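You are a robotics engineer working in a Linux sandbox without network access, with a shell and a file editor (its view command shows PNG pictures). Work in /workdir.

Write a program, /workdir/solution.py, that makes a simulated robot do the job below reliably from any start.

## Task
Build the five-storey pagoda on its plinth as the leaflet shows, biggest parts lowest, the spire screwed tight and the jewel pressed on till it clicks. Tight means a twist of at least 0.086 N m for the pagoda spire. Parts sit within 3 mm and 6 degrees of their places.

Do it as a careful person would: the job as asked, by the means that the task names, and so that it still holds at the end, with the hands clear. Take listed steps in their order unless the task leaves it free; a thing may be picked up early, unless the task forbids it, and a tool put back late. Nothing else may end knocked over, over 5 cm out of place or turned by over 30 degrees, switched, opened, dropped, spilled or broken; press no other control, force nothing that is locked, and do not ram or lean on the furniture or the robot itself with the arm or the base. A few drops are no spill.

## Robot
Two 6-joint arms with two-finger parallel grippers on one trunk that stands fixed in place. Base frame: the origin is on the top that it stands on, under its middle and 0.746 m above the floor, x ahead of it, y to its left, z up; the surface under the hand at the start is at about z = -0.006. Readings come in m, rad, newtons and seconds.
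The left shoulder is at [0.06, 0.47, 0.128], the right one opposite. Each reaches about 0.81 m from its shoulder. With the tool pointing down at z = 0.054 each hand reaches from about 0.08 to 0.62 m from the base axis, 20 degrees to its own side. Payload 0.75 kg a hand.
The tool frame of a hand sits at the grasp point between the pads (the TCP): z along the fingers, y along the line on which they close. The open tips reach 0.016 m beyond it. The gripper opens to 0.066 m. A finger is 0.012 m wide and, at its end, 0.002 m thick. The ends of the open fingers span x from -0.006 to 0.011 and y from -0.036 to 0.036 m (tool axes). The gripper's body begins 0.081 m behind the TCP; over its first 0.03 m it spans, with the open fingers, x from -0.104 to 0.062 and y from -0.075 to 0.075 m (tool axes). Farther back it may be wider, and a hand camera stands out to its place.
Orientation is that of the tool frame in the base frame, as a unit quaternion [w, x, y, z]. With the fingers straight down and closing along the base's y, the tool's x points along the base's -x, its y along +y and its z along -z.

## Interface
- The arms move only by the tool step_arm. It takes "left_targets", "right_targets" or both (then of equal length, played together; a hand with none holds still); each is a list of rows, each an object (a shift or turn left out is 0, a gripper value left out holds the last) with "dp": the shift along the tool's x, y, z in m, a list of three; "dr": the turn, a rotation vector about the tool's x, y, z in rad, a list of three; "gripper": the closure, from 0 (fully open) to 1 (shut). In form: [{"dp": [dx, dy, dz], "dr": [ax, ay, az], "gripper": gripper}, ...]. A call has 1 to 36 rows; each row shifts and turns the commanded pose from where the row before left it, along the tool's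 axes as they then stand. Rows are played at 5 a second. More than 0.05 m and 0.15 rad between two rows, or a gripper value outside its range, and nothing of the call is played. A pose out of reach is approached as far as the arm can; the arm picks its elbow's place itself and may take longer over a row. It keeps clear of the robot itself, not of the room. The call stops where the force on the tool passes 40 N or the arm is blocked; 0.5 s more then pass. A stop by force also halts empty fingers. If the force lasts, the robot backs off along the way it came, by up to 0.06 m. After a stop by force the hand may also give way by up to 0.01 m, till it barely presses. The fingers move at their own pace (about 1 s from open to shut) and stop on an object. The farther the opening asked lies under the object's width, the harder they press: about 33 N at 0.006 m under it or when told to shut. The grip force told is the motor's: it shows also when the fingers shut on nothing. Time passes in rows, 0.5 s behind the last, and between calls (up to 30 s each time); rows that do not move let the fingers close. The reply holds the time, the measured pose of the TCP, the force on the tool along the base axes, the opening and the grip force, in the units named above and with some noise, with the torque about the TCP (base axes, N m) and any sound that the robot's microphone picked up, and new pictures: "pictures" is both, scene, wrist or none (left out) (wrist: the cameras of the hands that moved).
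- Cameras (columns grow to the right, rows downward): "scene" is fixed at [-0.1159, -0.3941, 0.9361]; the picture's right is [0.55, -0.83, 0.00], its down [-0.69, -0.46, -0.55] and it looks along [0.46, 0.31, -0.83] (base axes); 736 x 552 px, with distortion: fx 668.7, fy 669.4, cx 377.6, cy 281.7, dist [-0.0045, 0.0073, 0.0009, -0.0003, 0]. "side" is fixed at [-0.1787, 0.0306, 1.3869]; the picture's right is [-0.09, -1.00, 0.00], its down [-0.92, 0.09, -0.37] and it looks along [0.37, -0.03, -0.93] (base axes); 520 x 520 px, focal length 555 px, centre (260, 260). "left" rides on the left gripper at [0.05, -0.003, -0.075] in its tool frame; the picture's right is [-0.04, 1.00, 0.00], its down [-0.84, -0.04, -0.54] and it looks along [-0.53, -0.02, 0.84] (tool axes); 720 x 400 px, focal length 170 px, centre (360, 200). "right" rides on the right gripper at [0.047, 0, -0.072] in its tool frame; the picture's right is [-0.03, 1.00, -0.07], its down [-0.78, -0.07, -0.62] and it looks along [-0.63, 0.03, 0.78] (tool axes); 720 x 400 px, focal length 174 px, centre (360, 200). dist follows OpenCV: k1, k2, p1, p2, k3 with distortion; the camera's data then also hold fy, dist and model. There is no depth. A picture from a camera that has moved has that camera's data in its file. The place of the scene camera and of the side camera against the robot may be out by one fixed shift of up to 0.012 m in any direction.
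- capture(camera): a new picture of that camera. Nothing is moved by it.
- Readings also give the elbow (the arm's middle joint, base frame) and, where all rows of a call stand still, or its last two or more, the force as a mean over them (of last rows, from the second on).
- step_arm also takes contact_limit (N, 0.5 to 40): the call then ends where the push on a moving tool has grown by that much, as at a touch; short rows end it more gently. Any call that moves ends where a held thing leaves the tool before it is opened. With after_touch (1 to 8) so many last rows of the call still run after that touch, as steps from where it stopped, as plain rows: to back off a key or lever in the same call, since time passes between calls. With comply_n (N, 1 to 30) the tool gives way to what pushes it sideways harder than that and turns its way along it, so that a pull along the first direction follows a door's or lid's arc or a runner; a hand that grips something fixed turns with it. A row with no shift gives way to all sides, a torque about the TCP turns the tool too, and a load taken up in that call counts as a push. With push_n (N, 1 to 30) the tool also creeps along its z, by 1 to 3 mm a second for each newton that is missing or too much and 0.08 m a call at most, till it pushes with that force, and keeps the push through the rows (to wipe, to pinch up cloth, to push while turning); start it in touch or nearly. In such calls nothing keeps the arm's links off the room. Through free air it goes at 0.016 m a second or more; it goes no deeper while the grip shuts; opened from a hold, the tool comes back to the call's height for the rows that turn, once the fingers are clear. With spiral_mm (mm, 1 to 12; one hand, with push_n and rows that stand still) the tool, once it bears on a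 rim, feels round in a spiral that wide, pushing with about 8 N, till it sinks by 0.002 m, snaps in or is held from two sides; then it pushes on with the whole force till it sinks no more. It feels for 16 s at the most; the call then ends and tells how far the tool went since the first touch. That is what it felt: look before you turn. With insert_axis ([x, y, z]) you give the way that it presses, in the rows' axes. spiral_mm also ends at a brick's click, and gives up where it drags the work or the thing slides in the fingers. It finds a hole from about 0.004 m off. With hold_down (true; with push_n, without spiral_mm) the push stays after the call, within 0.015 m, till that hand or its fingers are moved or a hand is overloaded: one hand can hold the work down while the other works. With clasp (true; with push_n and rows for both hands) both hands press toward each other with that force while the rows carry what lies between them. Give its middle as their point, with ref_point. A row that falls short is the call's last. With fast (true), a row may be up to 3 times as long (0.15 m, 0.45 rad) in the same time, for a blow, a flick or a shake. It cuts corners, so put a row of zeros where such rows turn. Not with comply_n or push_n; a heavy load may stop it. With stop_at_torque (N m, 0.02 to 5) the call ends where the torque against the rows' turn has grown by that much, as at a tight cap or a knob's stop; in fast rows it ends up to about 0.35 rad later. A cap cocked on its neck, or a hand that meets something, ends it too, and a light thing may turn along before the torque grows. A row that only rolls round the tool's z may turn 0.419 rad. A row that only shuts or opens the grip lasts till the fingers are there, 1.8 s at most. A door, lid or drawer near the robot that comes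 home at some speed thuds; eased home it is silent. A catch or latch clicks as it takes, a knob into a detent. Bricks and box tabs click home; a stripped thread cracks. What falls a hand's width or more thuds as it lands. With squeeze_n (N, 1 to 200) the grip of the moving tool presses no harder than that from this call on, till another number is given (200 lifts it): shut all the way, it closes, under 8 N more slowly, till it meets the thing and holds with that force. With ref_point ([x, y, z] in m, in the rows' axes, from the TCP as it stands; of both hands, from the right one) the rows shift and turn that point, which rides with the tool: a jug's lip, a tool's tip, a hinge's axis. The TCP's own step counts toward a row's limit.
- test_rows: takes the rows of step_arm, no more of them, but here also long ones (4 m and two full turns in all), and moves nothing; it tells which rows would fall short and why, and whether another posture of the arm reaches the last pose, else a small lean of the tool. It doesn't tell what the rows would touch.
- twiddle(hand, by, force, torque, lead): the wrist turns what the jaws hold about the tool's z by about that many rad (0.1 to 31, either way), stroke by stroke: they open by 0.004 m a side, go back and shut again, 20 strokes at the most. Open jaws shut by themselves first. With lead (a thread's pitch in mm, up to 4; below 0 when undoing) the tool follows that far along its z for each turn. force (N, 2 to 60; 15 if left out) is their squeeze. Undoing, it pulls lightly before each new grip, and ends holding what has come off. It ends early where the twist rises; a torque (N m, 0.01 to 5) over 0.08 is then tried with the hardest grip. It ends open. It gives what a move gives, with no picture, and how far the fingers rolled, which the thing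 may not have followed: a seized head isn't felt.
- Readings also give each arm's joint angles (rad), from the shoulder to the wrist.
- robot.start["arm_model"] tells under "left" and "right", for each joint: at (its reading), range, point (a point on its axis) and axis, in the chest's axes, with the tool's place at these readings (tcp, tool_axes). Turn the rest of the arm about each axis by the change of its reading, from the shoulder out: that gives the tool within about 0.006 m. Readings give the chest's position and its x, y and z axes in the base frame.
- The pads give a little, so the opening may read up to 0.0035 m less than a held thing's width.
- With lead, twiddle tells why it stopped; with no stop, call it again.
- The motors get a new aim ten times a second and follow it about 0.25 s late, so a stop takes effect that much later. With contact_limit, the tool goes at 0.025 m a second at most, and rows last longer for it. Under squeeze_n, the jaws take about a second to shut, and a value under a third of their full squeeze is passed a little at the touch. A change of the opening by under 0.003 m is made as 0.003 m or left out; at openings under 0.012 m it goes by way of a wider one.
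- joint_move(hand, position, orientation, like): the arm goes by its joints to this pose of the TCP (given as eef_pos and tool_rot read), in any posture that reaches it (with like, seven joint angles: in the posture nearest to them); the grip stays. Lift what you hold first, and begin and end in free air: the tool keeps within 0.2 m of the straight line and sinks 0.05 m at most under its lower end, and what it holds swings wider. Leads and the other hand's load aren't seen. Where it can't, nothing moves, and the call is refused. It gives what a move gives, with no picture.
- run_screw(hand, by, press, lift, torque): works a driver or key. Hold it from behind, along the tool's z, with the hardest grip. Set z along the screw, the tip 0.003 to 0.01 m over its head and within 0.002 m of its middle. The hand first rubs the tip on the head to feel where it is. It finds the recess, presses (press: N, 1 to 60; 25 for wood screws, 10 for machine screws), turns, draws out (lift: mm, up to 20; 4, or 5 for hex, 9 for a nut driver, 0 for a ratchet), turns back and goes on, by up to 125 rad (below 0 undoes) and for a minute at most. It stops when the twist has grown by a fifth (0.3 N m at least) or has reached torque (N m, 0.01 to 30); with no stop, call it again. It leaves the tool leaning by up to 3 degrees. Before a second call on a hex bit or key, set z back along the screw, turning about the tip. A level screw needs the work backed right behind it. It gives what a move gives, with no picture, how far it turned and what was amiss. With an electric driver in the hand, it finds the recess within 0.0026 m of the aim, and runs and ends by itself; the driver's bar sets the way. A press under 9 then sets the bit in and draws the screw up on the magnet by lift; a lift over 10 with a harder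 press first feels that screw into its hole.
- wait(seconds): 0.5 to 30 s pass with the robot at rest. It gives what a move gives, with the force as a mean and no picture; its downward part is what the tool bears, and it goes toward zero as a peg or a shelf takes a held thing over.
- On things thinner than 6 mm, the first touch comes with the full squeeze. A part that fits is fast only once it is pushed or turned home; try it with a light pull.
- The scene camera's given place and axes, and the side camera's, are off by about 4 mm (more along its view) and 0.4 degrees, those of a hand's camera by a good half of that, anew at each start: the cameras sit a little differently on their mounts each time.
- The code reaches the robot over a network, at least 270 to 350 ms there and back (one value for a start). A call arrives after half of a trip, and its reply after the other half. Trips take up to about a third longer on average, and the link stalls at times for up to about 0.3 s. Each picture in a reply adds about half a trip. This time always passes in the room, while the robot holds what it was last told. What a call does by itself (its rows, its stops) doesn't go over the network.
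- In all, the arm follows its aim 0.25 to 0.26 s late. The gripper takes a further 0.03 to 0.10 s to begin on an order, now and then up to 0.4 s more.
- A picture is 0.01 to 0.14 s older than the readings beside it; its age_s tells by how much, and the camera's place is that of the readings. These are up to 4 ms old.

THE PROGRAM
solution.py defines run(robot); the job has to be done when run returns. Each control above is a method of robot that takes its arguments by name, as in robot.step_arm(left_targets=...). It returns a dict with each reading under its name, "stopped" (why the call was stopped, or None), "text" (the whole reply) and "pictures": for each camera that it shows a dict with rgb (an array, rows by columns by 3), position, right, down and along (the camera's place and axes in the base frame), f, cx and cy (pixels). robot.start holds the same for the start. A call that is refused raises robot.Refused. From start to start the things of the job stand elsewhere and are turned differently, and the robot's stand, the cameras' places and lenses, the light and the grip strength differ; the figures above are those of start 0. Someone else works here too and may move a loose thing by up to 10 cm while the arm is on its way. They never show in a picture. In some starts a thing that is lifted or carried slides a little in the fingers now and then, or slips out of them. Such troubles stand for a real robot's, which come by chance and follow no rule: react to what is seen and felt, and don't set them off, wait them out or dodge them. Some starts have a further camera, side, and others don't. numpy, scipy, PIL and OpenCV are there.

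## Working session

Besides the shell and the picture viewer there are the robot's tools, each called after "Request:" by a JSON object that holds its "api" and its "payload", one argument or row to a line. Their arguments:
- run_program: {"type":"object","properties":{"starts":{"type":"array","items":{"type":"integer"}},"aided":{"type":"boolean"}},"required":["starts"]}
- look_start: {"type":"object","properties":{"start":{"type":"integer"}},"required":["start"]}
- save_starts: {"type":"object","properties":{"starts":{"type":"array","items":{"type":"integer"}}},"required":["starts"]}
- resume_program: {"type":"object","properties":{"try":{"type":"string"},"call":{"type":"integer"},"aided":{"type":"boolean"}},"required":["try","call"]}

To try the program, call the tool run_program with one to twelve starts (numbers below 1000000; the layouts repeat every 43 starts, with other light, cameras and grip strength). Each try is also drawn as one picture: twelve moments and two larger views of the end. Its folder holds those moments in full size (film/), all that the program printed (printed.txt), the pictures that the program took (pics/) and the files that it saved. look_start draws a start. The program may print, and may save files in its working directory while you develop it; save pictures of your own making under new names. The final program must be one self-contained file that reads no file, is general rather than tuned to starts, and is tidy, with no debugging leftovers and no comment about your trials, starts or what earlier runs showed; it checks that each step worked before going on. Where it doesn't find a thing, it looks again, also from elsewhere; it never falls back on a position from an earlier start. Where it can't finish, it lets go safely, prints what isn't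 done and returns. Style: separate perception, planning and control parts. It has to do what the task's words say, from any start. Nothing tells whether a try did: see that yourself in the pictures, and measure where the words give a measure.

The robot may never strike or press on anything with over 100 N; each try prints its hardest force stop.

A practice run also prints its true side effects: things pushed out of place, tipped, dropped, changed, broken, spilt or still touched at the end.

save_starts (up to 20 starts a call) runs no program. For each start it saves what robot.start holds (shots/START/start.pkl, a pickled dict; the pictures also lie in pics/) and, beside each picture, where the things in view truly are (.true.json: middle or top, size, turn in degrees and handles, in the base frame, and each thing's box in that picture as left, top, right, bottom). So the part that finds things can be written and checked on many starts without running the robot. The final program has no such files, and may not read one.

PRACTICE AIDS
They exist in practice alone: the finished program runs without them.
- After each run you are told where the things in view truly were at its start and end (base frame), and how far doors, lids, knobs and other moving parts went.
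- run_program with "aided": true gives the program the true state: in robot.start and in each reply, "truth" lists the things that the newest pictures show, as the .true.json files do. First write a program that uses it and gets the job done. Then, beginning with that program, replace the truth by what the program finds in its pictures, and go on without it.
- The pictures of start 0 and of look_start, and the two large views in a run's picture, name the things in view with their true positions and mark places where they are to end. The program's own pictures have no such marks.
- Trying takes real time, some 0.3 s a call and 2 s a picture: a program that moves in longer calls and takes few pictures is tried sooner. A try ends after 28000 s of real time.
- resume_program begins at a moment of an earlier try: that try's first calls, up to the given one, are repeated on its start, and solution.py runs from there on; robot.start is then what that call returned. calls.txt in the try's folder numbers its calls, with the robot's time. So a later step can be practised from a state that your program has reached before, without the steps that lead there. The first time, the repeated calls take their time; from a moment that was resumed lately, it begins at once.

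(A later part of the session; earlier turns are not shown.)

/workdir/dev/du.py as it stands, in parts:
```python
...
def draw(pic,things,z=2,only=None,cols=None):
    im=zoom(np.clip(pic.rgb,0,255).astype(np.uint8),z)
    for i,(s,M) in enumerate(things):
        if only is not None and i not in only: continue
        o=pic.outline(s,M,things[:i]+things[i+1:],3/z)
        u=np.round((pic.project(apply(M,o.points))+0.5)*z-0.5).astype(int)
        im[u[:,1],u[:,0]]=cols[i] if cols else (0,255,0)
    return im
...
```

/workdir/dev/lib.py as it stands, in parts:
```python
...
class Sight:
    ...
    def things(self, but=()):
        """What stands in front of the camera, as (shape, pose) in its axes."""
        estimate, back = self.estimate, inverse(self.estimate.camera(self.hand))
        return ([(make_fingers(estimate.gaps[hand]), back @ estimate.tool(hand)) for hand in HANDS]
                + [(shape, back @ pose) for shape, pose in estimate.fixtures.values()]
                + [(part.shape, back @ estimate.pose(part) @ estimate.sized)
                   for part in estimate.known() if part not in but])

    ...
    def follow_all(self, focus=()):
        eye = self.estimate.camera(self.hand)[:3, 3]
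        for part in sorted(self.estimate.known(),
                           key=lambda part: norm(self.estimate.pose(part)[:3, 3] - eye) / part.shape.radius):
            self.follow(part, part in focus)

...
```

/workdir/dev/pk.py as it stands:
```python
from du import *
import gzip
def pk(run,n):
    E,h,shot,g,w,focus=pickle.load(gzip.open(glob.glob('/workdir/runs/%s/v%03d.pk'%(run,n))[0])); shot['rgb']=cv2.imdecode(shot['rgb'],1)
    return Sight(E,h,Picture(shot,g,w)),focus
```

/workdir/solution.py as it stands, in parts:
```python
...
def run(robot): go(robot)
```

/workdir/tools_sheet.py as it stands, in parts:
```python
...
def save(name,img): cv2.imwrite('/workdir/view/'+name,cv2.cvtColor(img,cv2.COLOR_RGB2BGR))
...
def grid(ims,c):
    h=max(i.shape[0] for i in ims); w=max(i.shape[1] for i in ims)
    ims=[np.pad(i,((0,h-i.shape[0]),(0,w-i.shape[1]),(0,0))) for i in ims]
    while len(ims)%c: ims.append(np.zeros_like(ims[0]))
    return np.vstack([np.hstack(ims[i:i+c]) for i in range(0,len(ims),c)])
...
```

Request:
{"api": "run_program", "payload": {
  "starts": [1,2,3,4,6,9,12,18,23,25],
  "aided": true
}}

```text
start 1: the program ran to its end; ended at 2122 s after 654 calls; force stops 0; side effects: none; picture: runs/033_start1/film.png
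truly, at the start (base frame, m): pagoda plinth middle [0.317, 0.02, 0.012], turned 87.0 degrees; biggest pagoda storey middle [0.223, -0.207, 0.032], turned -62.0 degrees; biggest pagoda roof middle [0.399, 0.385, 0.015], turned -51.0 degrees; big pagoda storey middle [0.453, -0.253, 0.029], turned 26.0 degrees; big pagoda roof middle [0.276, 0.2, 0.015], turned 92.0 degrees; medium pagoda storey middle [0.258, -0.126, 0.029], turned -87.0 degrees; medium pagoda roof middle [0.411, 0.199, 0.015], turned 166.0 degrees; small pagoda storey middle [0.341, -0.294, 0.029], turned 42.0 degrees; small pagoda roof middle [0.183, 0.353, 0.013], turned 30.0 degrees; smallest pagoda storey middle [0.288, -0.316, 0.03], turned 75.0 degrees; smallest pagoda roof middle [0.391, -0.147, 0.014], turned 20.0 degrees; pagoda spire middle [0.355, -0.365, 0.006], turned -77.0 degrees; spire jewel middle [0.219, -0.37, 0.004], turned 94.0 degrees; storey board middle [0.334, -0.208, 0.005], turned -91.0 degrees; roof board middle [0.341, 0.283, 0.002], turned -91.0 degrees; pagoda leaflet middle [0.599, 0.014, 0.13], turned -90.0 degrees
truly, at the end (base frame, m): pagoda plinth middle [0.317, 0.02, 0.012], turned 87.0 degrees; biggest pagoda storey middle [0.317, 0.02, 0.046], turned 87.0 degrees; biggest pagoda roof middle [0.318, 0.02, 0.055], turned -93.0 degrees; big pagoda storey middle [0.317, 0.02, 0.088], turned 87.0 degrees; big pagoda roof middle [0.317, 0.02, 0.094], turned -3.0 degrees; medium pagoda storey middle [0.318, 0.02, 0.128], turned -93.0 degrees; medium pagoda roof middle [0.363, 0.298, 0.015], turned 136.0 degrees; small pagoda storey middle [0.341, -0.294, 0.029], turned 42.0 degrees; small pagoda roof middle [0.183, 0.353, 0.013], turned 30.0 degrees; smallest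 pagoda storey middle [0.288, -0.316, 0.03], turned 75.0 degrees; smallest pagoda roof middle [0.391, -0.147, 0.014], turned 20.0 degrees; pagoda spire middle [0.355, -0.365, 0.006], turned -77.0 degrees; spire jewel middle [0.219, -0.37, 0.004], turned 94.0 degrees; roof board middle [0.341, 0.283, 0.002], turned -91.0 degrees; storey board middle [0.334, -0.208, 0.005], turned -91.0 degrees
166 rying to put the big roof on: the big roof slipped out of the fingers.
256 he medium roof on: the medium roof can't go on the tower as it stands.
331 Trying to put the medium storey on: the medium storey was not found.
395 Trying to put the medium storey on: the medium storey was not found.
459 Trying to put the medium storey on: the medium storey was not found.
523 Trying to put the medium storey on: the medium storey was not found.
587 Trying to put the medium storey on: the medium storey was not found.
651 Trying to put the medium storey on: the medium storey was not found.
654 uare the storeys up; put the jewel on; press the jewel till it clicks.
654 calls 27 min cpu 96 s 232 MB

start 2: the program ran to its end; ended at 1370 s after 555 calls; force stops 0; side effects: none; picture: runs/033_start2/film.png
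truly, at the start (base frame, m): pagoda plinth middle [0.194, 0.084, 0.005], turned 147.0 degrees; biggest pagoda storey middle [0.123, -0.126, 0.026], turned 92.0 degrees; biggest pagoda roof middle [0.401, 0.386, 0.007], turned -78.0 degrees; big pagoda storey middle [0.309, -0.217, 0.022], turned 112.0 degrees; big pagoda roof middle [0.249, 0.271, 0.007], turned 163.0 degrees; medium pagoda storey middle [0.121, -0.055, 0.022], turned -107.0 degrees; medium pagoda roof middle [0.366, 0.218, 0.007], turned -16.0 degrees; small pagoda storey middle [0.237, -0.186, 0.022], turned 82.0 degrees; small pagoda roof middle [0.266, -0.106, 0.007], turned 67.0 degrees; smallest pagoda storey middle [0.143, -0.217, 0.023], turned 105.0 degrees; smallest pagoda roof middle [0.269, 0.414, 0.007], turned -170.0 degrees; pagoda spire middle [0.129, -0.283, 0.007], turned -10.0 degrees; spire jewel middle [0.057, -0.265, 0.005], turned -31.0 degrees; pagoda leaflet middle [0.519, 0.002, 0.123], turned -99.0 degrees; storey board middle [0.197, -0.165, -0.002], turned -105.0 degrees; roof board middle [0.321, 0.328, -0.006], turned -100.0 degrees
truly, at the end (base frame, m): pagoda plinth middle [0.194, 0.084, 0.005], turned 147.0 degrees; biggest pagoda storey middle [0.194, 0.084, 0.039], turned 56.0 degrees; biggest pagoda roof middle [0.194, 0.084, 0.049], turned -125.0 degrees; big pagoda storey middle [0.194, 0.084, 0.083], turned 144.0 degrees; big pagoda roof middle [0.194, 0.084, 0.089], turned 143.0 degrees; medium pagoda storey middle [0.194, 0.084, 0.122], turned -36.0 degrees; medium pagoda roof middle [0.194, 0.084, 0.128], turned -37.0 degrees; small pagoda storey middle [0.194, 0.084, 0.162], turned 56.0 degrees; small pagoda roof middle [0.194, 0.084, 0.168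], turned 145.0 degrees; smallest pagoda storey middle [0.194, 0.084, 0.203], turned -32.0 degrees; smallest pagoda roof middle [0.194, 0.084, 0.208], turned 148.0 degrees; pagoda spire middle [0.194, 0.084, 0.252], turned -21.0 degrees; spire jewel middle [0.194, 0.084, 0.289], turned -66.0 degrees; roof board middle [0.321, 0.328, -0.006], turned -100.0 degrees; storey board middle [0.197, -0.165, -0.002], turned -105.0 degrees
555 The pagoda is built.
555 calls 33 min cpu 59 s 240 MB

start 3: the program ran to its end; ended at 1462 s after 572 calls; force stops 0; side effects: none; picture: runs/033_start3/film.png
truly, at the start (base frame, m): pagoda plinth middle [0.239, 0.046, 0.014], turned 8.0 degrees; biggest pagoda storey middle [0.35, -0.27, 0.035], turned -166.0 degrees; biggest pagoda roof middle [0.457, 0.355, 0.016], turned -79.0 degrees; big pagoda storey middle [0.425, -0.353, 0.031], turned 46.0 degrees; big pagoda roof middle [0.278, 0.202, 0.016], turned 85.0 degrees; medium pagoda storey middle [0.18, -0.103, 0.027], turned 87.0 degrees; medium pagoda roof middle [0.413, 0.191, 0.016], turned -8.0 degrees; small pagoda storey middle [0.243, -0.312, 0.031], turned -39.0 degrees; small pagoda roof middle [0.269, 0.362, 0.016], turned 47.0 degrees; smallest pagoda storey middle [0.296, -0.153, 0.033], turned 112.0 degrees; smallest pagoda roof middle [0.4, -0.169, 0.016], turned -105.0 degrees; pagoda spire middle [0.369, -0.377, 0.015], turned -172.0 degrees; spire jewel middle [0.153, -0.322, 0.006], turned 86.0 degrees; storey board middle [0.325, -0.238, 0.007], turned -92.0 degrees; pagoda leaflet middle [0.598, -0.005, 0.132], turned -92.0 degrees; roof board middle [0.354, 0.273, 0.003], turned -97.0 degrees
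truly, at the end (base frame, m): pagoda plinth middle [0.239, 0.046, 0.014], turned 8.0 degrees; biggest pagoda storey middle [0.239, 0.046, 0.048], turned 7.0 degrees; biggest pagoda roof middle [0.239, 0.046, 0.058], turned -174.0 degrees; big pagoda storey middle [0.239, 0.046, 0.091], turned 96.0 degrees; big pagoda roof middle [0.239, 0.046, 0.098], turned 4.0 degrees; medium pagoda storey middle [0.239, 0.046, 0.131], turned 94.0 degrees; medium pagoda roof middle [0.239, 0.046, 0.137], turned 2.0 degrees; small pagoda storey middle [0.239, 0.046, 0.171], turned 6.0 degrees; small pagoda roof middle [0.239, 0.047, 0.177], turned 4.0 degrees; smallest pagoda storey middle [0.239, 0.046, 0.212], turned 98.0 degrees; smallest pagoda roof middle [0.239, 0.046, 0.216], turned 8.0 degrees; pagoda spire middle [0.239, 0.046, 0.261], turned 75.0 degrees; spire jewel middle [0.239, 0.046, 0.298], turned -41.0 degrees; roof board middle [0.354, 0.273, 0.003], turned -97.0 degrees; storey board middle [0.325, -0.238, 0.007], turned -92.0 degrees
572 The pagoda is built.
572 calls 33 min cpu 65 s 242 MB

start 4: the program ran to its end; ended at 1533 s after 443 calls; force stops 0; side effects: none; picture: runs/033_start4/film.png
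truly, at the start (base frame, m): pagoda plinth middle [0.315, -0.093, 0.012], turned -99.0 degrees; biggest pagoda storey middle [0.184, -0.357, 0.031], turned -11.0 degrees; biggest pagoda roof middle [0.37, 0.269, 0.014], turned 152.0 degrees; big pagoda storey middle [0.451, -0.362, 0.029], turned 85.0 degrees; big pagoda roof middle [0.418, 0.092, 0.014], turned 94.0 degrees; medium pagoda storey middle [0.375, -0.337, 0.029], turned -66.0 degrees; medium pagoda roof middle [0.287, 0.09, 0.014], turned 90.0 degrees; small pagoda storey middle [0.297, -0.214, 0.029], turned -30.0 degrees; small pagoda roof middle [0.148, 0.237, 0.006], turned -163.0 degrees; smallest pagoda storey middle [0.205, -0.266, 0.03], turned -165.0 degrees; smallest pagoda roof middle [0.397, -0.239, 0.014], turned -93.0 degrees; pagoda spire middle [0.36, -0.453, 0.013], turned -11.0 degrees; spire jewel middle [0.202, -0.449, 0.011], turned 151.0 degrees; storey board middle [0.329, -0.326, 0.005], turned -94.0 degrees; roof board middle [0.35, 0.17, 0.001], turned -88.0 degrees
truly, at the end (base frame, m): pagoda plinth middle [0.315, -0.093, 0.012], turned -99.0 degrees; biggest pagoda storey middle [0.315, -0.093, 0.046], turned -9.0 degrees; biggest pagoda roof middle [0.162, 0.032, 0.011], turned 129.0 degrees; big pagoda storey middle [0.451, -0.362, 0.029], turned 85.0 degrees; big pagoda roof middle [0.418, 0.092, 0.014], turned 94.0 degrees; medium pagoda storey middle [0.375, -0.337, 0.029], turned -66.0 degrees; medium pagoda roof middle [0.288, 0.09, 0.014], turned 90.0 degrees; small pagoda storey middle [0.297, -0.214, 0.029], turned -30.0 degrees; small pagoda roof middle [0.148, 0.237, 0.006], turned -163.0 degrees; smallest pagoda storey middle [0.205, -0.266, 0.03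], turned -165.0 degrees; smallest pagoda roof middle [0.397, -0.239, 0.014], turned -93.0 degrees; pagoda spire middle [0.36, -0.453, 0.013], turned -11.0 degrees; spire jewel middle [0.202, -0.449, 0.011], turned 151.0 degrees; storey board middle [0.329, -0.326, 0.005], turned -94.0 degrees; roof board middle [0.35, 0.17, 0.001], turned -88.0 degrees
82  biggest roof on: the biggest roof can't go on the tower as it stands.
83 Trying to free the hands: the biggest roof slipped out of the fingers.
154 Trying to put the biggest storey on: the biggest storey was not found.
212 Trying to put the biggest storey on: the biggest storey was not found.
269 Trying to put the biggest storey on: the biggest storey was not found.
326 Trying to put the biggest storey on: the biggest storey was not found.
383 Trying to put the biggest storey on: the biggest storey was not found.
440 Trying to put the biggest storey on: the biggest storey was not found.
443 uare the storeys up; put the jewel on; press the jewel till it clicks.
443 calls 18 min cpu 83 s 245 MB

start 6: the program ran to its end; ended at 2042 s after 575 calls; force stops 0; side effects: none; picture: runs/033_start6/film.png
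truly, at the start (base frame, m): pagoda plinth middle [0.345, -0.055, 0.009], turned -87.0 degrees; biggest pagoda storey middle [0.251, -0.309, 0.029], turned -11.0 degrees; biggest pagoda roof middle [0.327, 0.297, 0.011], turned -52.0 degrees; big pagoda storey middle [0.477, -0.328, 0.026], turned 5.0 degrees; big pagoda roof middle [0.246, 0.118, 0.011], turned 95.0 degrees; medium pagoda storey middle [0.298, -0.214, 0.026], turned 85.0 degrees; medium pagoda roof middle [0.386, 0.098, 0.011], turned 101.0 degrees; small pagoda storey middle [0.356, -0.273, 0.026], turned -83.0 degrees; small pagoda roof middle [0.161, 0.244, 0.009], turned 14.0 degrees; smallest pagoda storey middle [0.328, -0.329, 0.027], turned 99.0 degrees; smallest pagoda roof middle [0.433, -0.243, 0.011], turned -5.0 degrees; pagoda spire middle [0.334, -0.427, 0.01], turned 127.0 degrees; spire jewel middle [0.27, -0.434, 0.011], turned 89.0 degrees; storey board middle [0.368, -0.314, 0.002], turned -88.0 degrees; roof board middle [0.312, 0.194, -0.002], turned -92.0 degrees
truly, at the end (base frame, m): pagoda plinth middle [0.345, -0.055, 0.009], turned -87.0 degrees; biggest pagoda storey middle [0.345, -0.055, 0.043], turned 3.0 degrees; biggest pagoda roof middle [0.139, -0.12, 0.004], turned -82.0 degrees; big pagoda storey middle [0.477, -0.328, 0.026], turned 5.0 degrees; big pagoda roof middle [0.246, 0.118, 0.011], turned 95.0 degrees; medium pagoda storey middle [0.298, -0.214, 0.026], turned 85.0 degrees; medium pagoda roof middle [0.386, 0.098, 0.011], turned 101.0 degrees; small pagoda storey middle [0.356, -0.273, 0.026], turned -83.0 degrees; small pagoda roof middle [0.161, 0.244, 0.009], turned 14.0 degrees; smallest pagoda storey middle [0.328, -0.329, 0.027],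 turned 99.0 degrees; smallest pagoda roof middle [0.433, -0.243, 0.011], turned -5.0 degrees; pagoda spire middle [0.331, -0.429, 0.01], turned -154.0 degrees; spire jewel middle [0.27, -0.434, 0.011], turned 89.0 degrees; storey board middle [0.368, -0.314, 0.002], turned -88.0 degrees; roof board middle [0.312, 0.194, -0.002], turned -92.0 degrees
90  biggest roof on: the biggest roof can't go on the tower as it stands.
183 Trying to put the biggest storey on: the biggest storey was not found.
259 Trying to put the biggest storey on: the biggest storey was not found.
337 Trying to put the biggest storey on: the biggest storey was not found.
415 Trying to put the biggest storey on: the biggest storey was not found.
494 Trying to put the biggest storey on: the biggest storey was not found.
572 Trying to put the biggest storey on: the biggest storey was not found.
575 uare the storeys up; put the jewel on; press the jewel till it clicks.
575 calls 25 min cpu 170 s 248 MB

start 9: the program ran to its end; ended at 1606 s after 462 calls; force stops 0; side effects: none; picture: runs/033_start9/film.png
truly, at the start (base frame, m): pagoda plinth middle [0.339, -0.007, 0.009], turned -85.0 degrees; biggest pagoda storey middle [0.299, -0.265, 0.03], turned 154.0 degrees; biggest pagoda roof middle [0.366, 0.326, 0.012], turned -87.0 degrees; big pagoda storey middle [0.512, -0.292, 0.026], turned 107.0 degrees; big pagoda roof middle [0.253, 0.136, 0.012], turned -168.0 degrees; medium pagoda storey middle [0.258, -0.161, 0.026], turned -10.0 degrees; medium pagoda roof middle [0.146, 0.276, 0.01], turned -16.0 degrees; small pagoda storey middle [0.371, -0.159, 0.026], turned 145.0 degrees; small pagoda roof middle [0.384, 0.18, 0.012], turned 112.0 degrees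; smallest pagoda storey middle [0.414, -0.306, 0.028], turned 14.0 degrees; smallest pagoda roof middle [0.459, -0.153, 0.012], turned 27.0 degrees; pagoda spire middle [0.362, -0.37, 0.01], turned 70.0 degrees; spire jewel middle [0.274, -0.403, 0.001], turned -111.0 degrees; roof board middle [0.306, 0.235, -0.002], turned -78.0 degrees; storey board middle [0.401, -0.233, 0.002], turned -76.0 degrees; pagoda leaflet middle [0.618, 0.052, 0.127], turned -78.0 degrees
truly, at the end (base frame, m): pagoda plinth middle [0.339, -0.007, 0.009], turned -85.0 degrees; biggest pagoda storey middle [0.339, -0.007, 0.043], turned -174.0 degrees; biggest pagoda roof middle [0.157, -0.04, 0.004], turned -147.0 degrees; big pagoda storey middle [0.512, -0.292, 0.026], turned 107.0 degrees; big pagoda roof middle [0.253, 0.136, 0.012], turned -168.0 degrees; medium pagoda storey middle [0.258, -0.161, 0.026], turned -10.0 degrees; medium pagoda roof middle [0.146, 0.276, 0.01], turned -16.0 degrees; small pagoda storey middle [0.371, -0.159, 0.026], turned 145.0 degrees; small pagoda roof middle [0.384, 0.18, 0.012], turned 112.0 degrees; smallest pagoda storey middle [0.414, -0.306, 0.028], turned 14.0 degrees; smallest pagoda roof middle [0.459, -0.153, 0.012], turned 27.0 degrees; pagoda spire middle [0.362, -0.37, 0.01], turned 70.0 degrees; spire jewel middle [0.274, -0.403, 0.001], turned -111.0 degrees; roof board middle [0.306, 0.235, -0.002], turned -78.0 degrees; storey board middle [0.401, -0.233, 0.002], turned -76.0 degrees
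93  biggest roof on: the biggest roof can't go on the tower as it stands.
173 Trying to put the biggest storey on: the biggest storey was not found.
231 Trying to put the biggest storey on: the biggest storey was not found.
288 Trying to put the biggest storey on: the biggest storey was not found.
345 Trying to put the biggest storey on: the biggest storey was not found.
402 Trying to put the biggest storey on: the biggest storey was not found.
459 Trying to put the biggest storey on: the biggest storey was not found.
462 uare the storeys up; put the jewel on; press the jewel till it clicks.
462 calls 19 min cpu 86 s 240 MB

start 12: the program ran to its end; ended at 3841 s after 961 calls; force stops 0; side effects: none; picture: runs/033_start12/film.png
truly, at the start (base frame, m): pagoda plinth middle [0.315, -0.015, 0.006], turned 16.0 degrees; biggest pagoda storey middle [0.275, -0.329, 0.028], turned 79.0 degrees; biggest pagoda roof middle [0.408, 0.367, 0.009], turned 56.0 degrees; big pagoda storey middle [0.468, -0.356, 0.024], turned 69.0 degrees; big pagoda roof middle [0.301, 0.146, 0.009], turned 96.0 degrees; medium pagoda storey middle [0.269, -0.207, 0.024], turned 150.0 degrees; medium pagoda roof middle [0.437, 0.117, 0.009], turned 2.0 degrees; small pagoda storey middle [0.345, -0.203, 0.024], turned 36.0 degrees; small pagoda roof middle [0.202, 0.315, 0.007], turned -45.0 degrees; smallest pagoda storey middle [0.409, -0.232, 0.025], turned 51.0 degrees; smallest pagoda roof middle [0.46, -0.122, 0.009], turned -44.0 degrees; pagoda spire middle [0.516, -0.321, 0.007], turned -160.0 degrees; spire jewel middle [0.352, -0.373, 0.008], turned -119.0 degrees; storey board middle [0.395, -0.259, -0.001], turned -79.0 degrees; roof board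 middle [0.352, 0.246, -0.005], turned -85.0 degrees; pagoda leaflet middle [0.661, -0.106, 0.124], turned -84.0 degrees
truly, at the end (base frame, m): pagoda plinth middle [0.315, -0.015, 0.006], turned 16.0 degrees; biggest pagoda storey middle [0.316, -0.015, 0.041], turned -164.0 degrees; biggest pagoda roof middle [0.374, 0.311, 0.009], turned 56.0 degrees; big pagoda storey middle [0.468, -0.356, 0.024], turned 69.0 degrees; big pagoda roof middle [0.301, 0.146, 0.009], turned 96.0 degrees; medium pagoda storey middle [0.269, -0.207, 0.024], turned 150.0 degrees; medium pagoda roof middle [0.437, 0.117, 0.009], turned 2.0 degrees; small pagoda storey middle [0.345, -0.203, 0.024], turned 36.0 degrees; small pagoda roof middle [0.202, 0.315, 0.007], turned -45.0 degrees; smallest pagoda storey middle [0.409, -0.232, 0.025], turned 51.0 degrees; smallest pagoda roof middle [0.46, -0.122, 0.009], turned -44.0 degrees; pagoda spire middle [0.516, -0.321, 0.007], turned -160.0 degrees; spire jewel middle [0.352, -0.373, 0.008], turned -119.0 degrees; storey board middle [0.395, -0.259, -0.001], turned -79.0 degrees; roof board middle [0.352, 0.246, -0.005], turned -85.0 degrees
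85  biggest roof on: the biggest roof can't go on the tower as it stands.
256 Trying to put the biggest storey on: the biggest storey was not found.
397 Trying to put the biggest storey on: the biggest storey was not found.
538 Trying to put the biggest storey on: the biggest storey was not found.
677 Trying to put the biggest storey on: the biggest storey was not found.
815 Trying to put the biggest storey on: the biggest storey was not found.
958 Trying to put the biggest storey on: the biggest storey was not found.
961 uare the storeys up; put the jewel on; press the jewel till it clicks.
961 calls 53 min cpu 637 s 276 MB

start 18: the program ran to its end; ended at 1572 s after 653 calls; force stops 0; side effects: none; picture: runs/033_start18/film.png
truly, at the start (base frame, m): pagoda plinth middle [0.255, 0.043, 0.012], turned -18.0 degrees; biggest pagoda storey middle [0.174, -0.172, 0.029], turned 25.0 degrees; biggest pagoda roof middle [0.433, 0.227, 0.014], turned -95.0 degrees; big pagoda storey middle [0.401, -0.251, 0.028], turned 31.0 degrees; big pagoda roof middle [0.481, 0.405, 0.014], turned 37.0 degrees; medium pagoda storey middle [0.255, -0.091, 0.028], turned 81.0 degrees; medium pagoda roof middle [0.304, 0.244, 0.014], turned -104.0 degrees; small pagoda storey middle [0.314, -0.135, 0.028], turned -91.0 degrees; small pagoda roof middle [0.336, 0.373, 0.014], turned -5.0 degrees; smallest pagoda storey middle [0.311, -0.234, 0.03], turned -41.0 degrees; smallest pagoda roof middle [0.394, -0.151, 0.014], turned -93.0 degrees; pagoda spire middle [0.323, -0.29, 0.039], turned 44.0 degrees; spire jewel middle [0.144, -0.299, 0.004], turned 137.0 degrees; storey board middle [0.322, -0.2, 0.005], turned -92.0 degrees; pagoda leaflet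 middle [0.619, -0.048, 0.13], turned -99.0 degrees; roof board middle [0.393, 0.312, 0.001], turned -100.0 degrees
truly, at the end (base frame, m): pagoda plinth middle [0.255, 0.043, 0.012], turned -18.0 degrees; biggest pagoda storey middle [0.255, 0.043, 0.045], turned -109.0 degrees; biggest pagoda roof middle [0.255, 0.043, 0.055], turned 160.0 degrees; big pagoda storey middle [0.255, 0.043, 0.087], turned 70.0 degrees; big pagoda roof middle [0.255, 0.043, 0.093], turned -22.0 degrees; medium pagoda storey middle [0.255, 0.043, 0.126], turned 68.0 degrees; medium pagoda roof middle [0.255, 0.043, 0.132], turned 158.0 degrees; small pagoda storey middle [0.254, 0.043, 0.165], turned -110.0 degrees; small pagoda roof middle [0.254, 0.043, 0.171], turned -113.0 degrees; smallest pagoda storey middle [0.254, 0.043, 0.205], turned 72.0 degrees; smallest pagoda roof middle [0.254, 0.043, 0.209], turned -18.0 degrees; pagoda spire middle [0.254, 0.043, 0.253], turned -87.0 degrees; spire jewel middle [0.254, 0.043, 0.289], turned -88.0 degrees; roof board middle [0.393, 0.312, 0.001], turned -100.0 degrees; storey board middle [0.322, -0.2, 0.005], turned -92.0 degrees
38  to put the biggest storey on: the biggest storey is not where it was.
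587  the jewel on: the fingers shut to 0 mm, which doesn't suit the jewel.
653 The pagoda is built.
653 calls 38 min cpu 63 s 230 MB

start 23: the program ran to its end; ended at 1541 s after 452 calls; force stops 0; side effects: none; picture: runs/033_start23/film.png
truly, at the start (base frame, m): pagoda plinth middle [0.187, 0.065, 0.006], turned 79.0 degrees; biggest pagoda storey middle [0.13, -0.201, 0.027], turned -78.0 degrees; biggest pagoda roof middle [0.274, 0.23, 0.008], turned 74.0 degrees; big pagoda storey middle [0.3, -0.345, 0.023], turned 160.0 degrees; big pagoda roof middle [0.439, 0.325, 0.008], turned 86.0 degrees; medium pagoda storey middle [0.173, -0.098, 0.023], turned -25.0 degrees; medium pagoda roof middle [0.41, 0.189, 0.008], turned -21.0 degrees; small pagoda storey middle [0.245, -0.066, 0.023], turned 52.0 degrees; small pagoda roof middle [0.338, -0.168, 0.008], turned 66.0 degrees; smallest pagoda storey middle [0.199, -0.225, 0.024], turned -170.0 degrees; smallest pagoda roof middle [0.307, 0.373, 0.008], turned -119.0 degrees; pagoda spire middle [0.195, -0.361, -0.001], turned -147.0 degrees; spire jewel middle [0.152, -0.329, -0.003], turned 92.0 degrees; pagoda leaflet middle [0.574, -0.047, 0.123], turned -101.0 degrees; storey board middle [0.257, -0.199, -0.002], turned -115.0 degrees; roof board middle [0.361, 0.287, -0.005], turned -106.0 degrees
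truly, at the end (base frame, m): pagoda plinth middle [0.187, 0.065, 0.006], turned 79.0 degrees; biggest pagoda storey middle [0.187, 0.065, 0.04], turned -101.0 degrees; biggest pagoda roof middle [0.144, 0.243, 0.005], turned 14.0 degrees; big pagoda storey middle [0.3, -0.345, 0.023], turned 160.0 degrees; big pagoda roof middle [0.439, 0.325, 0.008], turned 86.0 degrees; medium pagoda storey middle [0.173, -0.098, 0.023], turned -25.0 degrees; medium pagoda roof middle [0.41, 0.189, 0.008], turned -21.0 degrees; small pagoda storey middle [0.245, -0.066, 0.023], turned 52.0 degrees; small pagoda roof middle [0.338, -0.168, 0.008], turned 66.0 degrees; smallest pagoda storey middle [0.199, -0.225, 0.024], turned -170.0 degrees; smallest pagoda roof middle [0.307, 0.373, 0.008], turned -119.0 degrees; pagoda spire middle [0.195, -0.361, -0.001], turned -147.0 degrees; spire jewel middle [0.152, -0.329, -0.003], turned 92.0 degrees; roof board middle [0.361, 0.287, -0.005], turned -106.0 degrees; storey board middle [0.257, -0.199, -0.002], turned -115.0 degrees
91  biggest roof on: the biggest roof can't go on the tower as it stands.
160 Trying to put the biggest storey on: the biggest storey was not found.
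217 Trying to put the biggest storey on: the biggest storey was not found.
275 Trying to put the biggest storey on: the biggest storey was not found.
333 Trying to put the biggest storey on: the biggest storey was not found.
391 Trying to put the biggest storey on: the biggest storey was not found.
449 Trying to put the biggest storey on: the biggest storey was not found.
452 uare the storeys up; put the jewel on; press the jewel till it clicks.
452 calls 18 min cpu 85 s 249 MB

start 25: the program ran to its end; ended at 1553 s after 455 calls; force stops 0; side effects: none; picture: runs/033_start25/film.png
truly, at the start (base frame, m): pagoda plinth middle [0.268, -0.023, 0.009], turned -78.0 degrees; biggest pagoda storey middle [0.281, -0.337, 0.03], turned 33.0 degrees; biggest pagoda roof middle [0.306, 0.324, 0.012], turned -171.0 degrees; big pagoda storey middle [0.528, -0.245, 0.027], turned 44.0 degrees; big pagoda roof middle [0.271, 0.147, 0.012], turned 102.0 degrees; medium pagoda storey middle [0.435, -0.257, 0.027], turned -82.0 degrees; medium pagoda roof middle [0.398, 0.156, 0.012], turned -166.0 degrees; small pagoda storey middle [0.359, -0.132, 0.027], turned 104.0 degrees; small pagoda roof middle [0.115, 0.278, 0.004], turned 173.0 degrees; smallest pagoda storey middle [0.381, -0.186, 0.028], turned -6.0 degrees; smallest pagoda roof middle [0.458, -0.156, 0.012], turned 122.0 degrees; pagoda spire middle [0.419, -0.398, 0.008], turned -30.0 degrees; spire jewel middle [0.352, -0.403, 0.008], turned 22.0 degrees; storey board middle [0.404, -0.246, 0.002], turned -77.0 degrees; roof board middle [0.321, 0.242, -0.002], turned -80.0 degrees; pagoda leaflet middle [0.614, 0.024, 0.127], turned -80.0 degrees
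truly, at the end (base frame, m): pagoda plinth middle [0.268, -0.023, 0.009], turned -78.0 degrees; biggest pagoda storey middle [0.268, -0.023, 0.044], turned 102.0 degrees; biggest pagoda roof middle [0.121, 0.102, 0.004], turned 99.0 degrees; big pagoda storey middle [0.528, -0.245, 0.027], turned 44.0 degrees; big pagoda roof middle [0.271, 0.147, 0.012], turned 102.0 degrees; medium pagoda storey middle [0.435, -0.257, 0.027], turned -82.0 degrees; medium pagoda roof middle [0.398, 0.156, 0.012], turned -166.0 degrees; small pagoda storey middle [0.359, -0.132, 0.027], turned 104.0 degrees; small pagoda roof middle [0.115, 0.278, 0.004], turned 173.0 degrees; smallest pagoda storey middle [0.381, -0.186, 0.028], turned -6.0 degrees; smallest pagoda roof middle [0.458, -0.156, 0.012], turned 122.0 degrees; pagoda spire middle [0.419, -0.398, 0.008], turned -30.0 degrees; spire jewel middle [0.352, -0.403, 0.008], turned 22.0 degrees; roof board middle [0.321, 0.242, -0.002], turned -80.0 degrees; storey board middle [0.404, -0.246, 0.002], turned -77.0 degrees
83  biggest roof on: the biggest roof can't go on the tower as it stands.
157 Trying to put the biggest storey on: the biggest storey was not found.
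215 Trying to put the biggest storey on: the biggest storey was not found.
274 Trying to put the biggest storey on: the biggest storey was not found.
333 Trying to put the biggest storey on: the biggest storey was not found.
392 Trying to put the biggest storey on: the biggest storey was not found.
451 Trying to put the biggest storey on: the biggest storey was not found.
455 uare the storeys up; put the jewel on; press the jewel till it clicks.
455 calls 18 min cpu 85 s 246 MB
```

```bash
cd /workdir; for s in 1 4 6 9 12 23 25; do echo == $s; grep -B9 -m1 "can't go on" runs/033_start$s/say.txt | grep -v "search |" | cut -c1-170; done
```

```text
== 1
248 held [ 0.   0.3  1.2  0.1  0.6 -6.5] gap -0.9
250 look l ro2:9/0 st3:6/0 | ro2[ 0.7  0.8 -3.5] 1/1 st2[-0.1  0.2 -4.2] 0/0 UNSEEN
252 look l ro2:9/0 ro0:9/2 pl:10/1 | st2[-0.1  0.1 -4.2] 0/0 UNSEEN
254 look l ro2:8/0 ro1:10/0 ro0:9/0 pl:10/1 ro4:10/0 st3:8/0 | st2[ 0.   0.1 -4.2] 0/0 UNSEEN
256 look l ro2:9/0 ro1:9/1 ro0:10/2 pl:9/2 | st2[-0.  -0.1 -4.1] 0/0 UNSEEN
256 search ro1[ 1.  -0.1 -3. ] 0/0 | not
256 PRINT Trying to put the medium roof on: the medium roof can't go on the tower as it stands.
== 4
73 held [ 0.5 -2.3 -1.  -1.5  0.8 -1.3] gap -1.0
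76 look l ro0:9/0 ro4:9/2 sp:9/1 | ro0[-5.4 -2.5  2.9] 1/1 st0[-3.2 -3.1  2.9] 0/0 UNSEEN
78 look l ro0:9/0 st4:8/0 st2:9/0 st1:8/0 | st0[-3.1 -3.1  3. ] 0/0 UNSEEN
80 look l ro0:9/0 ro1:9/1 st4:8/1 | st0[-3.1 -3.2  2.9] 0/0 UNSEEN
82 look l ro0:9/0 | st0[-3.1 -3.2  2.9] 0/0 UNSEEN
82 PRINT Trying to put the biggest roof on: the biggest roof can't go on the tower as it stands.
== 6
81 held [ 1.9  0.3  1.  -1.9  6.9 -1.8] gap -0.9
84 look l ro0:9/1 ro4:8/2 st2:9/0 st1:7/1 st4:7/0 | ro0[ 1.5 -3.1 -4.2] 1/1 st0[ 1.9 -3.5 -3.4] 0/0 UNSEEN
86 look l ro0:9/0 pl:10/1 st1:7/0 | st0[ 1.9 -3.4 -3.4] 0/0 UNSEEN
88 look l ro0:8/0 pl:10/0 ro2:9/3 ro4:8/1 st2:8/2 st3:8/0 st4:8/0 | st0[ 2.  -3.2 -3.3] 0/0 UNSEEN
90 look l ro0:9/0 pl:10/1 st4:7/0 | st0[ 1.9 -3.3 -3.3] 0/0 UNSEEN
90 search pl[ 1.8 -3.3 -2. ] 0/0 | not
90 PRINT Trying to put the biggest roof on: the biggest roof can't go on the tower as it stands.
== 9
84 held [-0.2  0.   0.6 -0.5 -1.5  0.9] gap -0.8
87 look l ro0:9/0 ro1:10/4 ro3:8/2 ro4:8/0 st3:6/2 sp:9/0 | ro0[ 3.1 -0.8 -1.4] 1/1 st0[ 4.3 -0.5 -1.2] 0/0 UNSEEN
89 look l ro0:9/0 | st0[ 4.3 -0.5 -1.2] 0/0 UNSEEN
91 look l ro0:8/0 pl:10/1 ro3:9/2 st4:7/1 | st0[ 4.4 -0.5 -1.3] 0/0 UNSEEN
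93 look l ro0:9/0 pl:10/0 ro4:8/0 | st0[ 4.4 -0.6 -1.3] 0/0 UNSEEN
93 search pl[ 4.3 -0.6 -0. ] 0/0 | not
93 PRINT Trying to put the biggest roof on: the biggest roof can't go on the tower as it stands.
== 12
76 held [ 0.8  1.   0.3  0.1 -1.8 -3.8] gap -1.0
79 look l ro0:9/5 ro4:9/1 st3:7/8 sp:8/1 | ro0[ 8.8  8.1 -0.6] 1/2 st0[ 8.6  7.3 -0.7] 0/0 UNSEEN
81 look l ro0:9/1 | st0[ 8.6  7.3 -0.7] 0/0 UNSEEN
83 look l ro2:10/1 st2:9/1 st3:6/0 st4:8/0 | st0[ 8.5  7.3 -0.8] 0/0 UNSEEN
85 look l ro0:9/25 ro4:9/2 | st0[ 8.5  7.3 -0.8] 0/0 UNSEEN
85 PRINT Trying to put the biggest roof on: the biggest roof can't go on the tower as it stands.
== 23
83 held [ 0.5  0.1 -0.5  2.   2.4 -0.5] gap -1.1
85 look l ro0:9/0 st4:7/3 st1:8/0 sp:9/0 | ro0[-4.3 -3.7  1.3] 1/1 st0[-4.8 -4.2  1.6] 0/0 UNSEEN
87 look l ro0:9/0 ro2:9/0 | st0[-4.7 -4.2  1.6] 0/0 UNSEEN
89 look l ro0:9/0 ro2:10/1 ro4:9/0 st2:8/4 st4:8/0 | st0[-4.6 -4.2  1.7] 0/0 UNSEEN
91 look l ro0:9/0 ro3:9/0 | st0[-4.6 -4.2  1.7] 0/0 UNSEEN
91 PRINT Trying to put the biggest roof on: the biggest roof can't go on the tower as it stands.
== 25
74 held [-0.3  0.5 -0.1  0.6  1.2  2.7] gap -0.8
77 look l ro0:9/0 st2:7/0 | ro0[-0.3 -1.5  0.5] 1/2 st0[-0.3 -2.5  1.9] 0/0 UNSEEN
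79 look l ro0:9/0 pl:9/0 | st0[-0.4 -2.6  1.8] 0/0 UNSEEN
81 look l ro0:8/0 pl:10/4 ro1:9/2 ro2:9/0 | st0[-0.2 -2.2  1.8] 0/0 UNSEEN
83 look l ro0:8/0 pl:10/4 ro4:9/1 st4:7/1 st1:8/1 st2:7/0 | st0[-0.3 -2.   1.6] 0/0 UNSEEN
83 search pl[-0.4 -2.   2.6] 0/0 | not
83 PRINT Trying to put the biggest roof on: the biggest roof can't go on the tower as it stands.
```

```bash
cd /workdir/dev && cat > show.py <<'EOF'
from pk import *
ims=[]
for a in sys.argv[1:]:
    if 'start' in a: run=a; continue
    n=int(a); S,f=pk(run,n); S.follow_all(f); im=draw(S.picture,S.things(),1); cv2.putText(im,run[9:]+':'+str(n),(4,14),0,.5,(255,255,0)); ims.append(im[:300])
save('s.png',grid(ims,2))
EOF
python3 show.py 033_start4 76 78 033_start23 85 033_start1 250 033_start25 77 81
```

```text
(no output)
```

View /workdir/view/s.png

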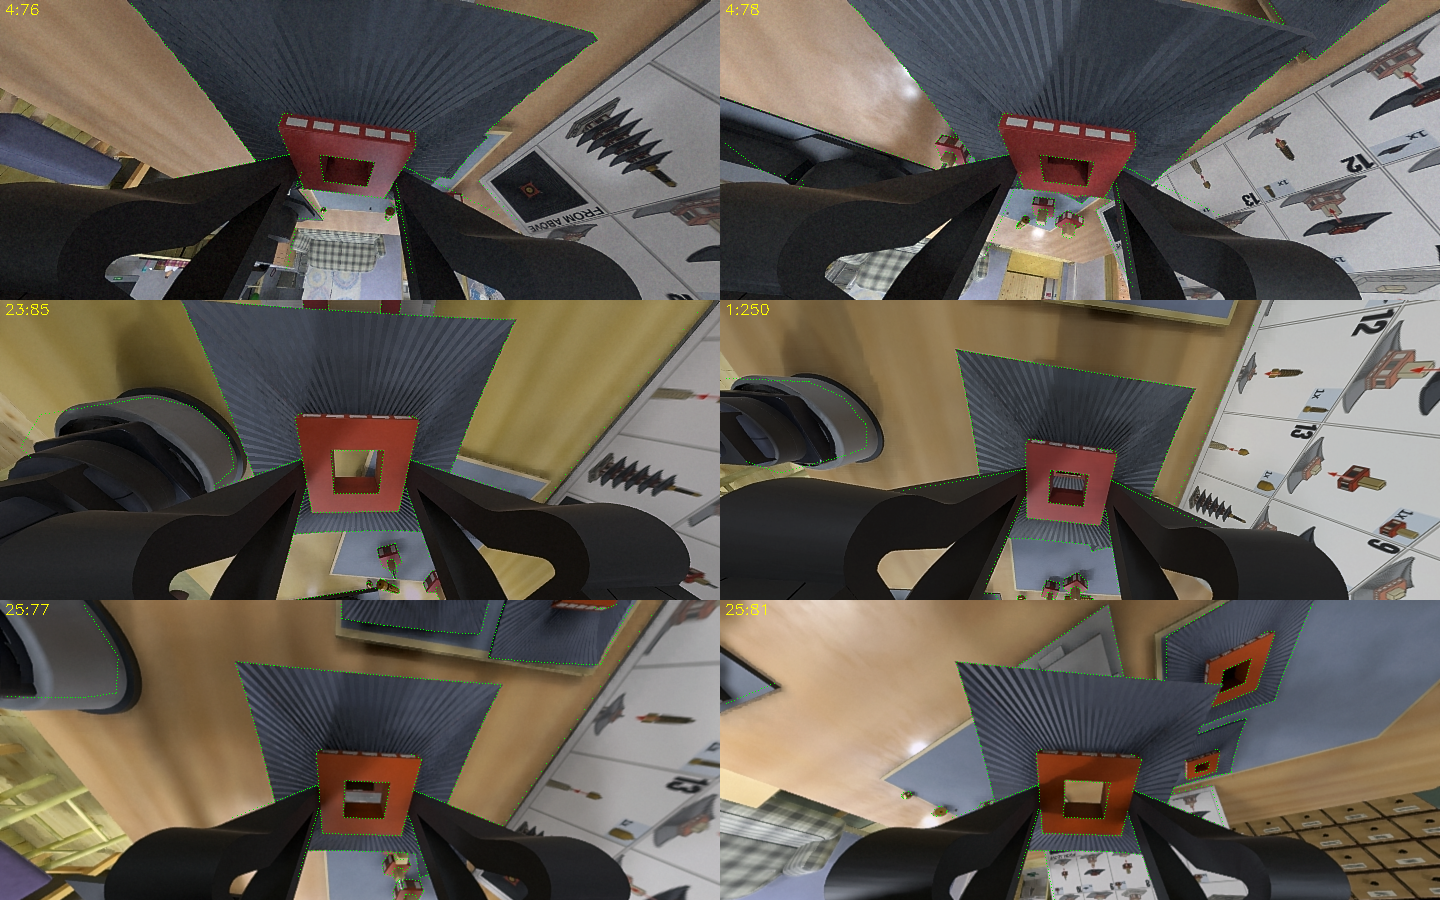

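```bash
cd /workdir && grep -B7 -A14 -m1 "left the tool" runs/033_start1/trace.txt | cut -c1-260; echo; grep -B3 -A3 -m1 "left the tool" runs/033_start4/trace.txt | cut -c1-300; grep -c "out of reach" runs/033_*/trace.txt; grep -h "heard" runs/033_*/trace.txt | grep -o "'heard[^,}]*" | sort | uniq -c
```

```text
162 [0.0+1.1] 436.8 step l 1 {'pictures': 'wrist'} [0.2774, 0.1967, 0.0442] [-0.7, -0.4, 1.0] [0.08, 0.07, 0.0] 0.0619 0.2 {}
  look l ro1:8/2 ro2:9/0 | ro1[-1.3  0.9 -3.5] 0/0
  search ro1[-1.3  0.9 -3.5] 0/0 ro2[-1.   1.7 -3.4] 0/0 | not st2 st3 st4 ro3 ro4
163 [0.3+1.3] 439.3 step l 6 {} [0.2773, 0.1966, 0.0316] [0.4, -0.3, 1.3] [0.06, 0.06, 0.0] 0.0619 0.0 {}
164 [0.0+0.9] 440.6 step l 2 {} [0.2774, 0.1964, 0.0302] [0.6, 0.0, 4.3] [0.0, 0.11, -0.02] 0.0619 0.1 {}
  settle [-0.3  0.2 -0.3  0.3  4.7 -0.2] b 2.8
165 [0.0+2.3] 442.5 step l 1 {} [0.2779, 0.1955, 0.0321] [1.1, -1.4, 8.3] [0.36, 0.11, 0.0] 0.0455 28.0 {}
166 [0.0+2.1] 444.6 step l 11 {} [0.2776, 0.1962, 0.0627] [0.2, -0.1, -2.1] [-0.06, -0.07, -0.01] 0.0108 0.2 {'stopped': 'stopped in row 8 (left hand): the held thing left the tool; the commanded pose is now the measured one', 'stopped in row 8 (left hand)': '
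  PRINT Trying to put the big roof on: the big roof slipped out of the fingers.
  STEP free the hands t 444.6
167 [0.0+0.8] 446.1 step l 1 {} [0.2776, 0.1961, 0.063] [0.7, -0.6, 0.6] [0.06, 0.01, 0.01] 0.027 0.1 {}
168 [0.0+1.5] 448.8 step l 9 {} [0.2766, 0.1973, 0.1115] [0.7, -0.3, -2.1] [-0.07, -0.05, -0.01] 0.027 0.1 {}
  STEP put the big roof on 1 t 448.8
169 [0.1+2.1] 452.5 step l 14 {} [0.2397, 0.196, 0.1342] [1.4, -2.6, 0.0] [0.08, 0.03, 0.01] 0.027 0.0 {}
170 [0.0+1.1] 453.6 step l 1 {'pictures': 'wrist'} [0.2397, 0.196, 0.1342] [1.9, -3.3, -0.6] [0.07, 0.04, 0.08] 0.027 0.0 {}
  look l ro3:9/4 ro2:9/0 ro4:8/1 |  UNSEEN
  search ro1[-0.8  0.6 -2.8] 0/0 | not
171 [0.7+4.4] 461.5 step l 31 {} [0.2783, 0.2315, 0.1318] [-1.1, -0.5, 0.2] [0.03, -0.03, 0.05] 0.027 0.0 {}
172 [0.0+1.3] 462.5 step l 1 {'pictures': 'wrist'} [0.2787, 0.2318, 0.1318] [-2.0, -0.3, -0.6] [-0.05, -0.07, 0.04] 0.027 0.1 {}
  look l ro1:9/1 ro2:8/0 pl:8/0 | ro1[-0.6  0.4 -3.1] 0/0
  search ro1[-0.6  0.4 -3.1] 0/0 | not
  pick (np.float64(1.1), 'left', 0, False)

  search | not pl
  PRINT Trying to put the biggest roof on: the biggest roof can't go on the tower as it stands.
  STEP free the hands t 250.6
83 [0.7+6.6] 259.2 step l 36 {} [0.1594, 0.0422, 0.1004] [-0.9, 1.3, -1.0] [-0.05, -0.06, 0.02] 0.0 25.7 {'stopped': 'stopped in row 33 (left hand): the held thing left the tool; the commanded pose is now the measured one', 'stopped in row 33 (left hand)': 'the held thing left the tool; the commande
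  PRINT Trying to free the hands: the biggest roof slipped out of the fingers.
  STEP put the biggest storey on 1 t 259.2
84 [0.1+3.4] 266.2 step l 31 {} [0.2984, 0.471, 0.2646] [3.2, 0.2, 1.5] [-0.06, -0.09, -0.04] 0.0 25.6 {}
runs/033_start1/trace.txt:0
runs/033_start12/trace.txt:0
runs/033_start18/trace.txt:5
runs/033_start2/trace.txt:0
runs/033_start23/trace.txt:0
runs/033_start25/trace.txt:0
runs/033_start3/trace.txt:0
runs/033_start4/trace.txt:0
runs/033_start6/trace.txt:0
runs/033_start9/trace.txt:0
      3 'heard': 'snap'
```

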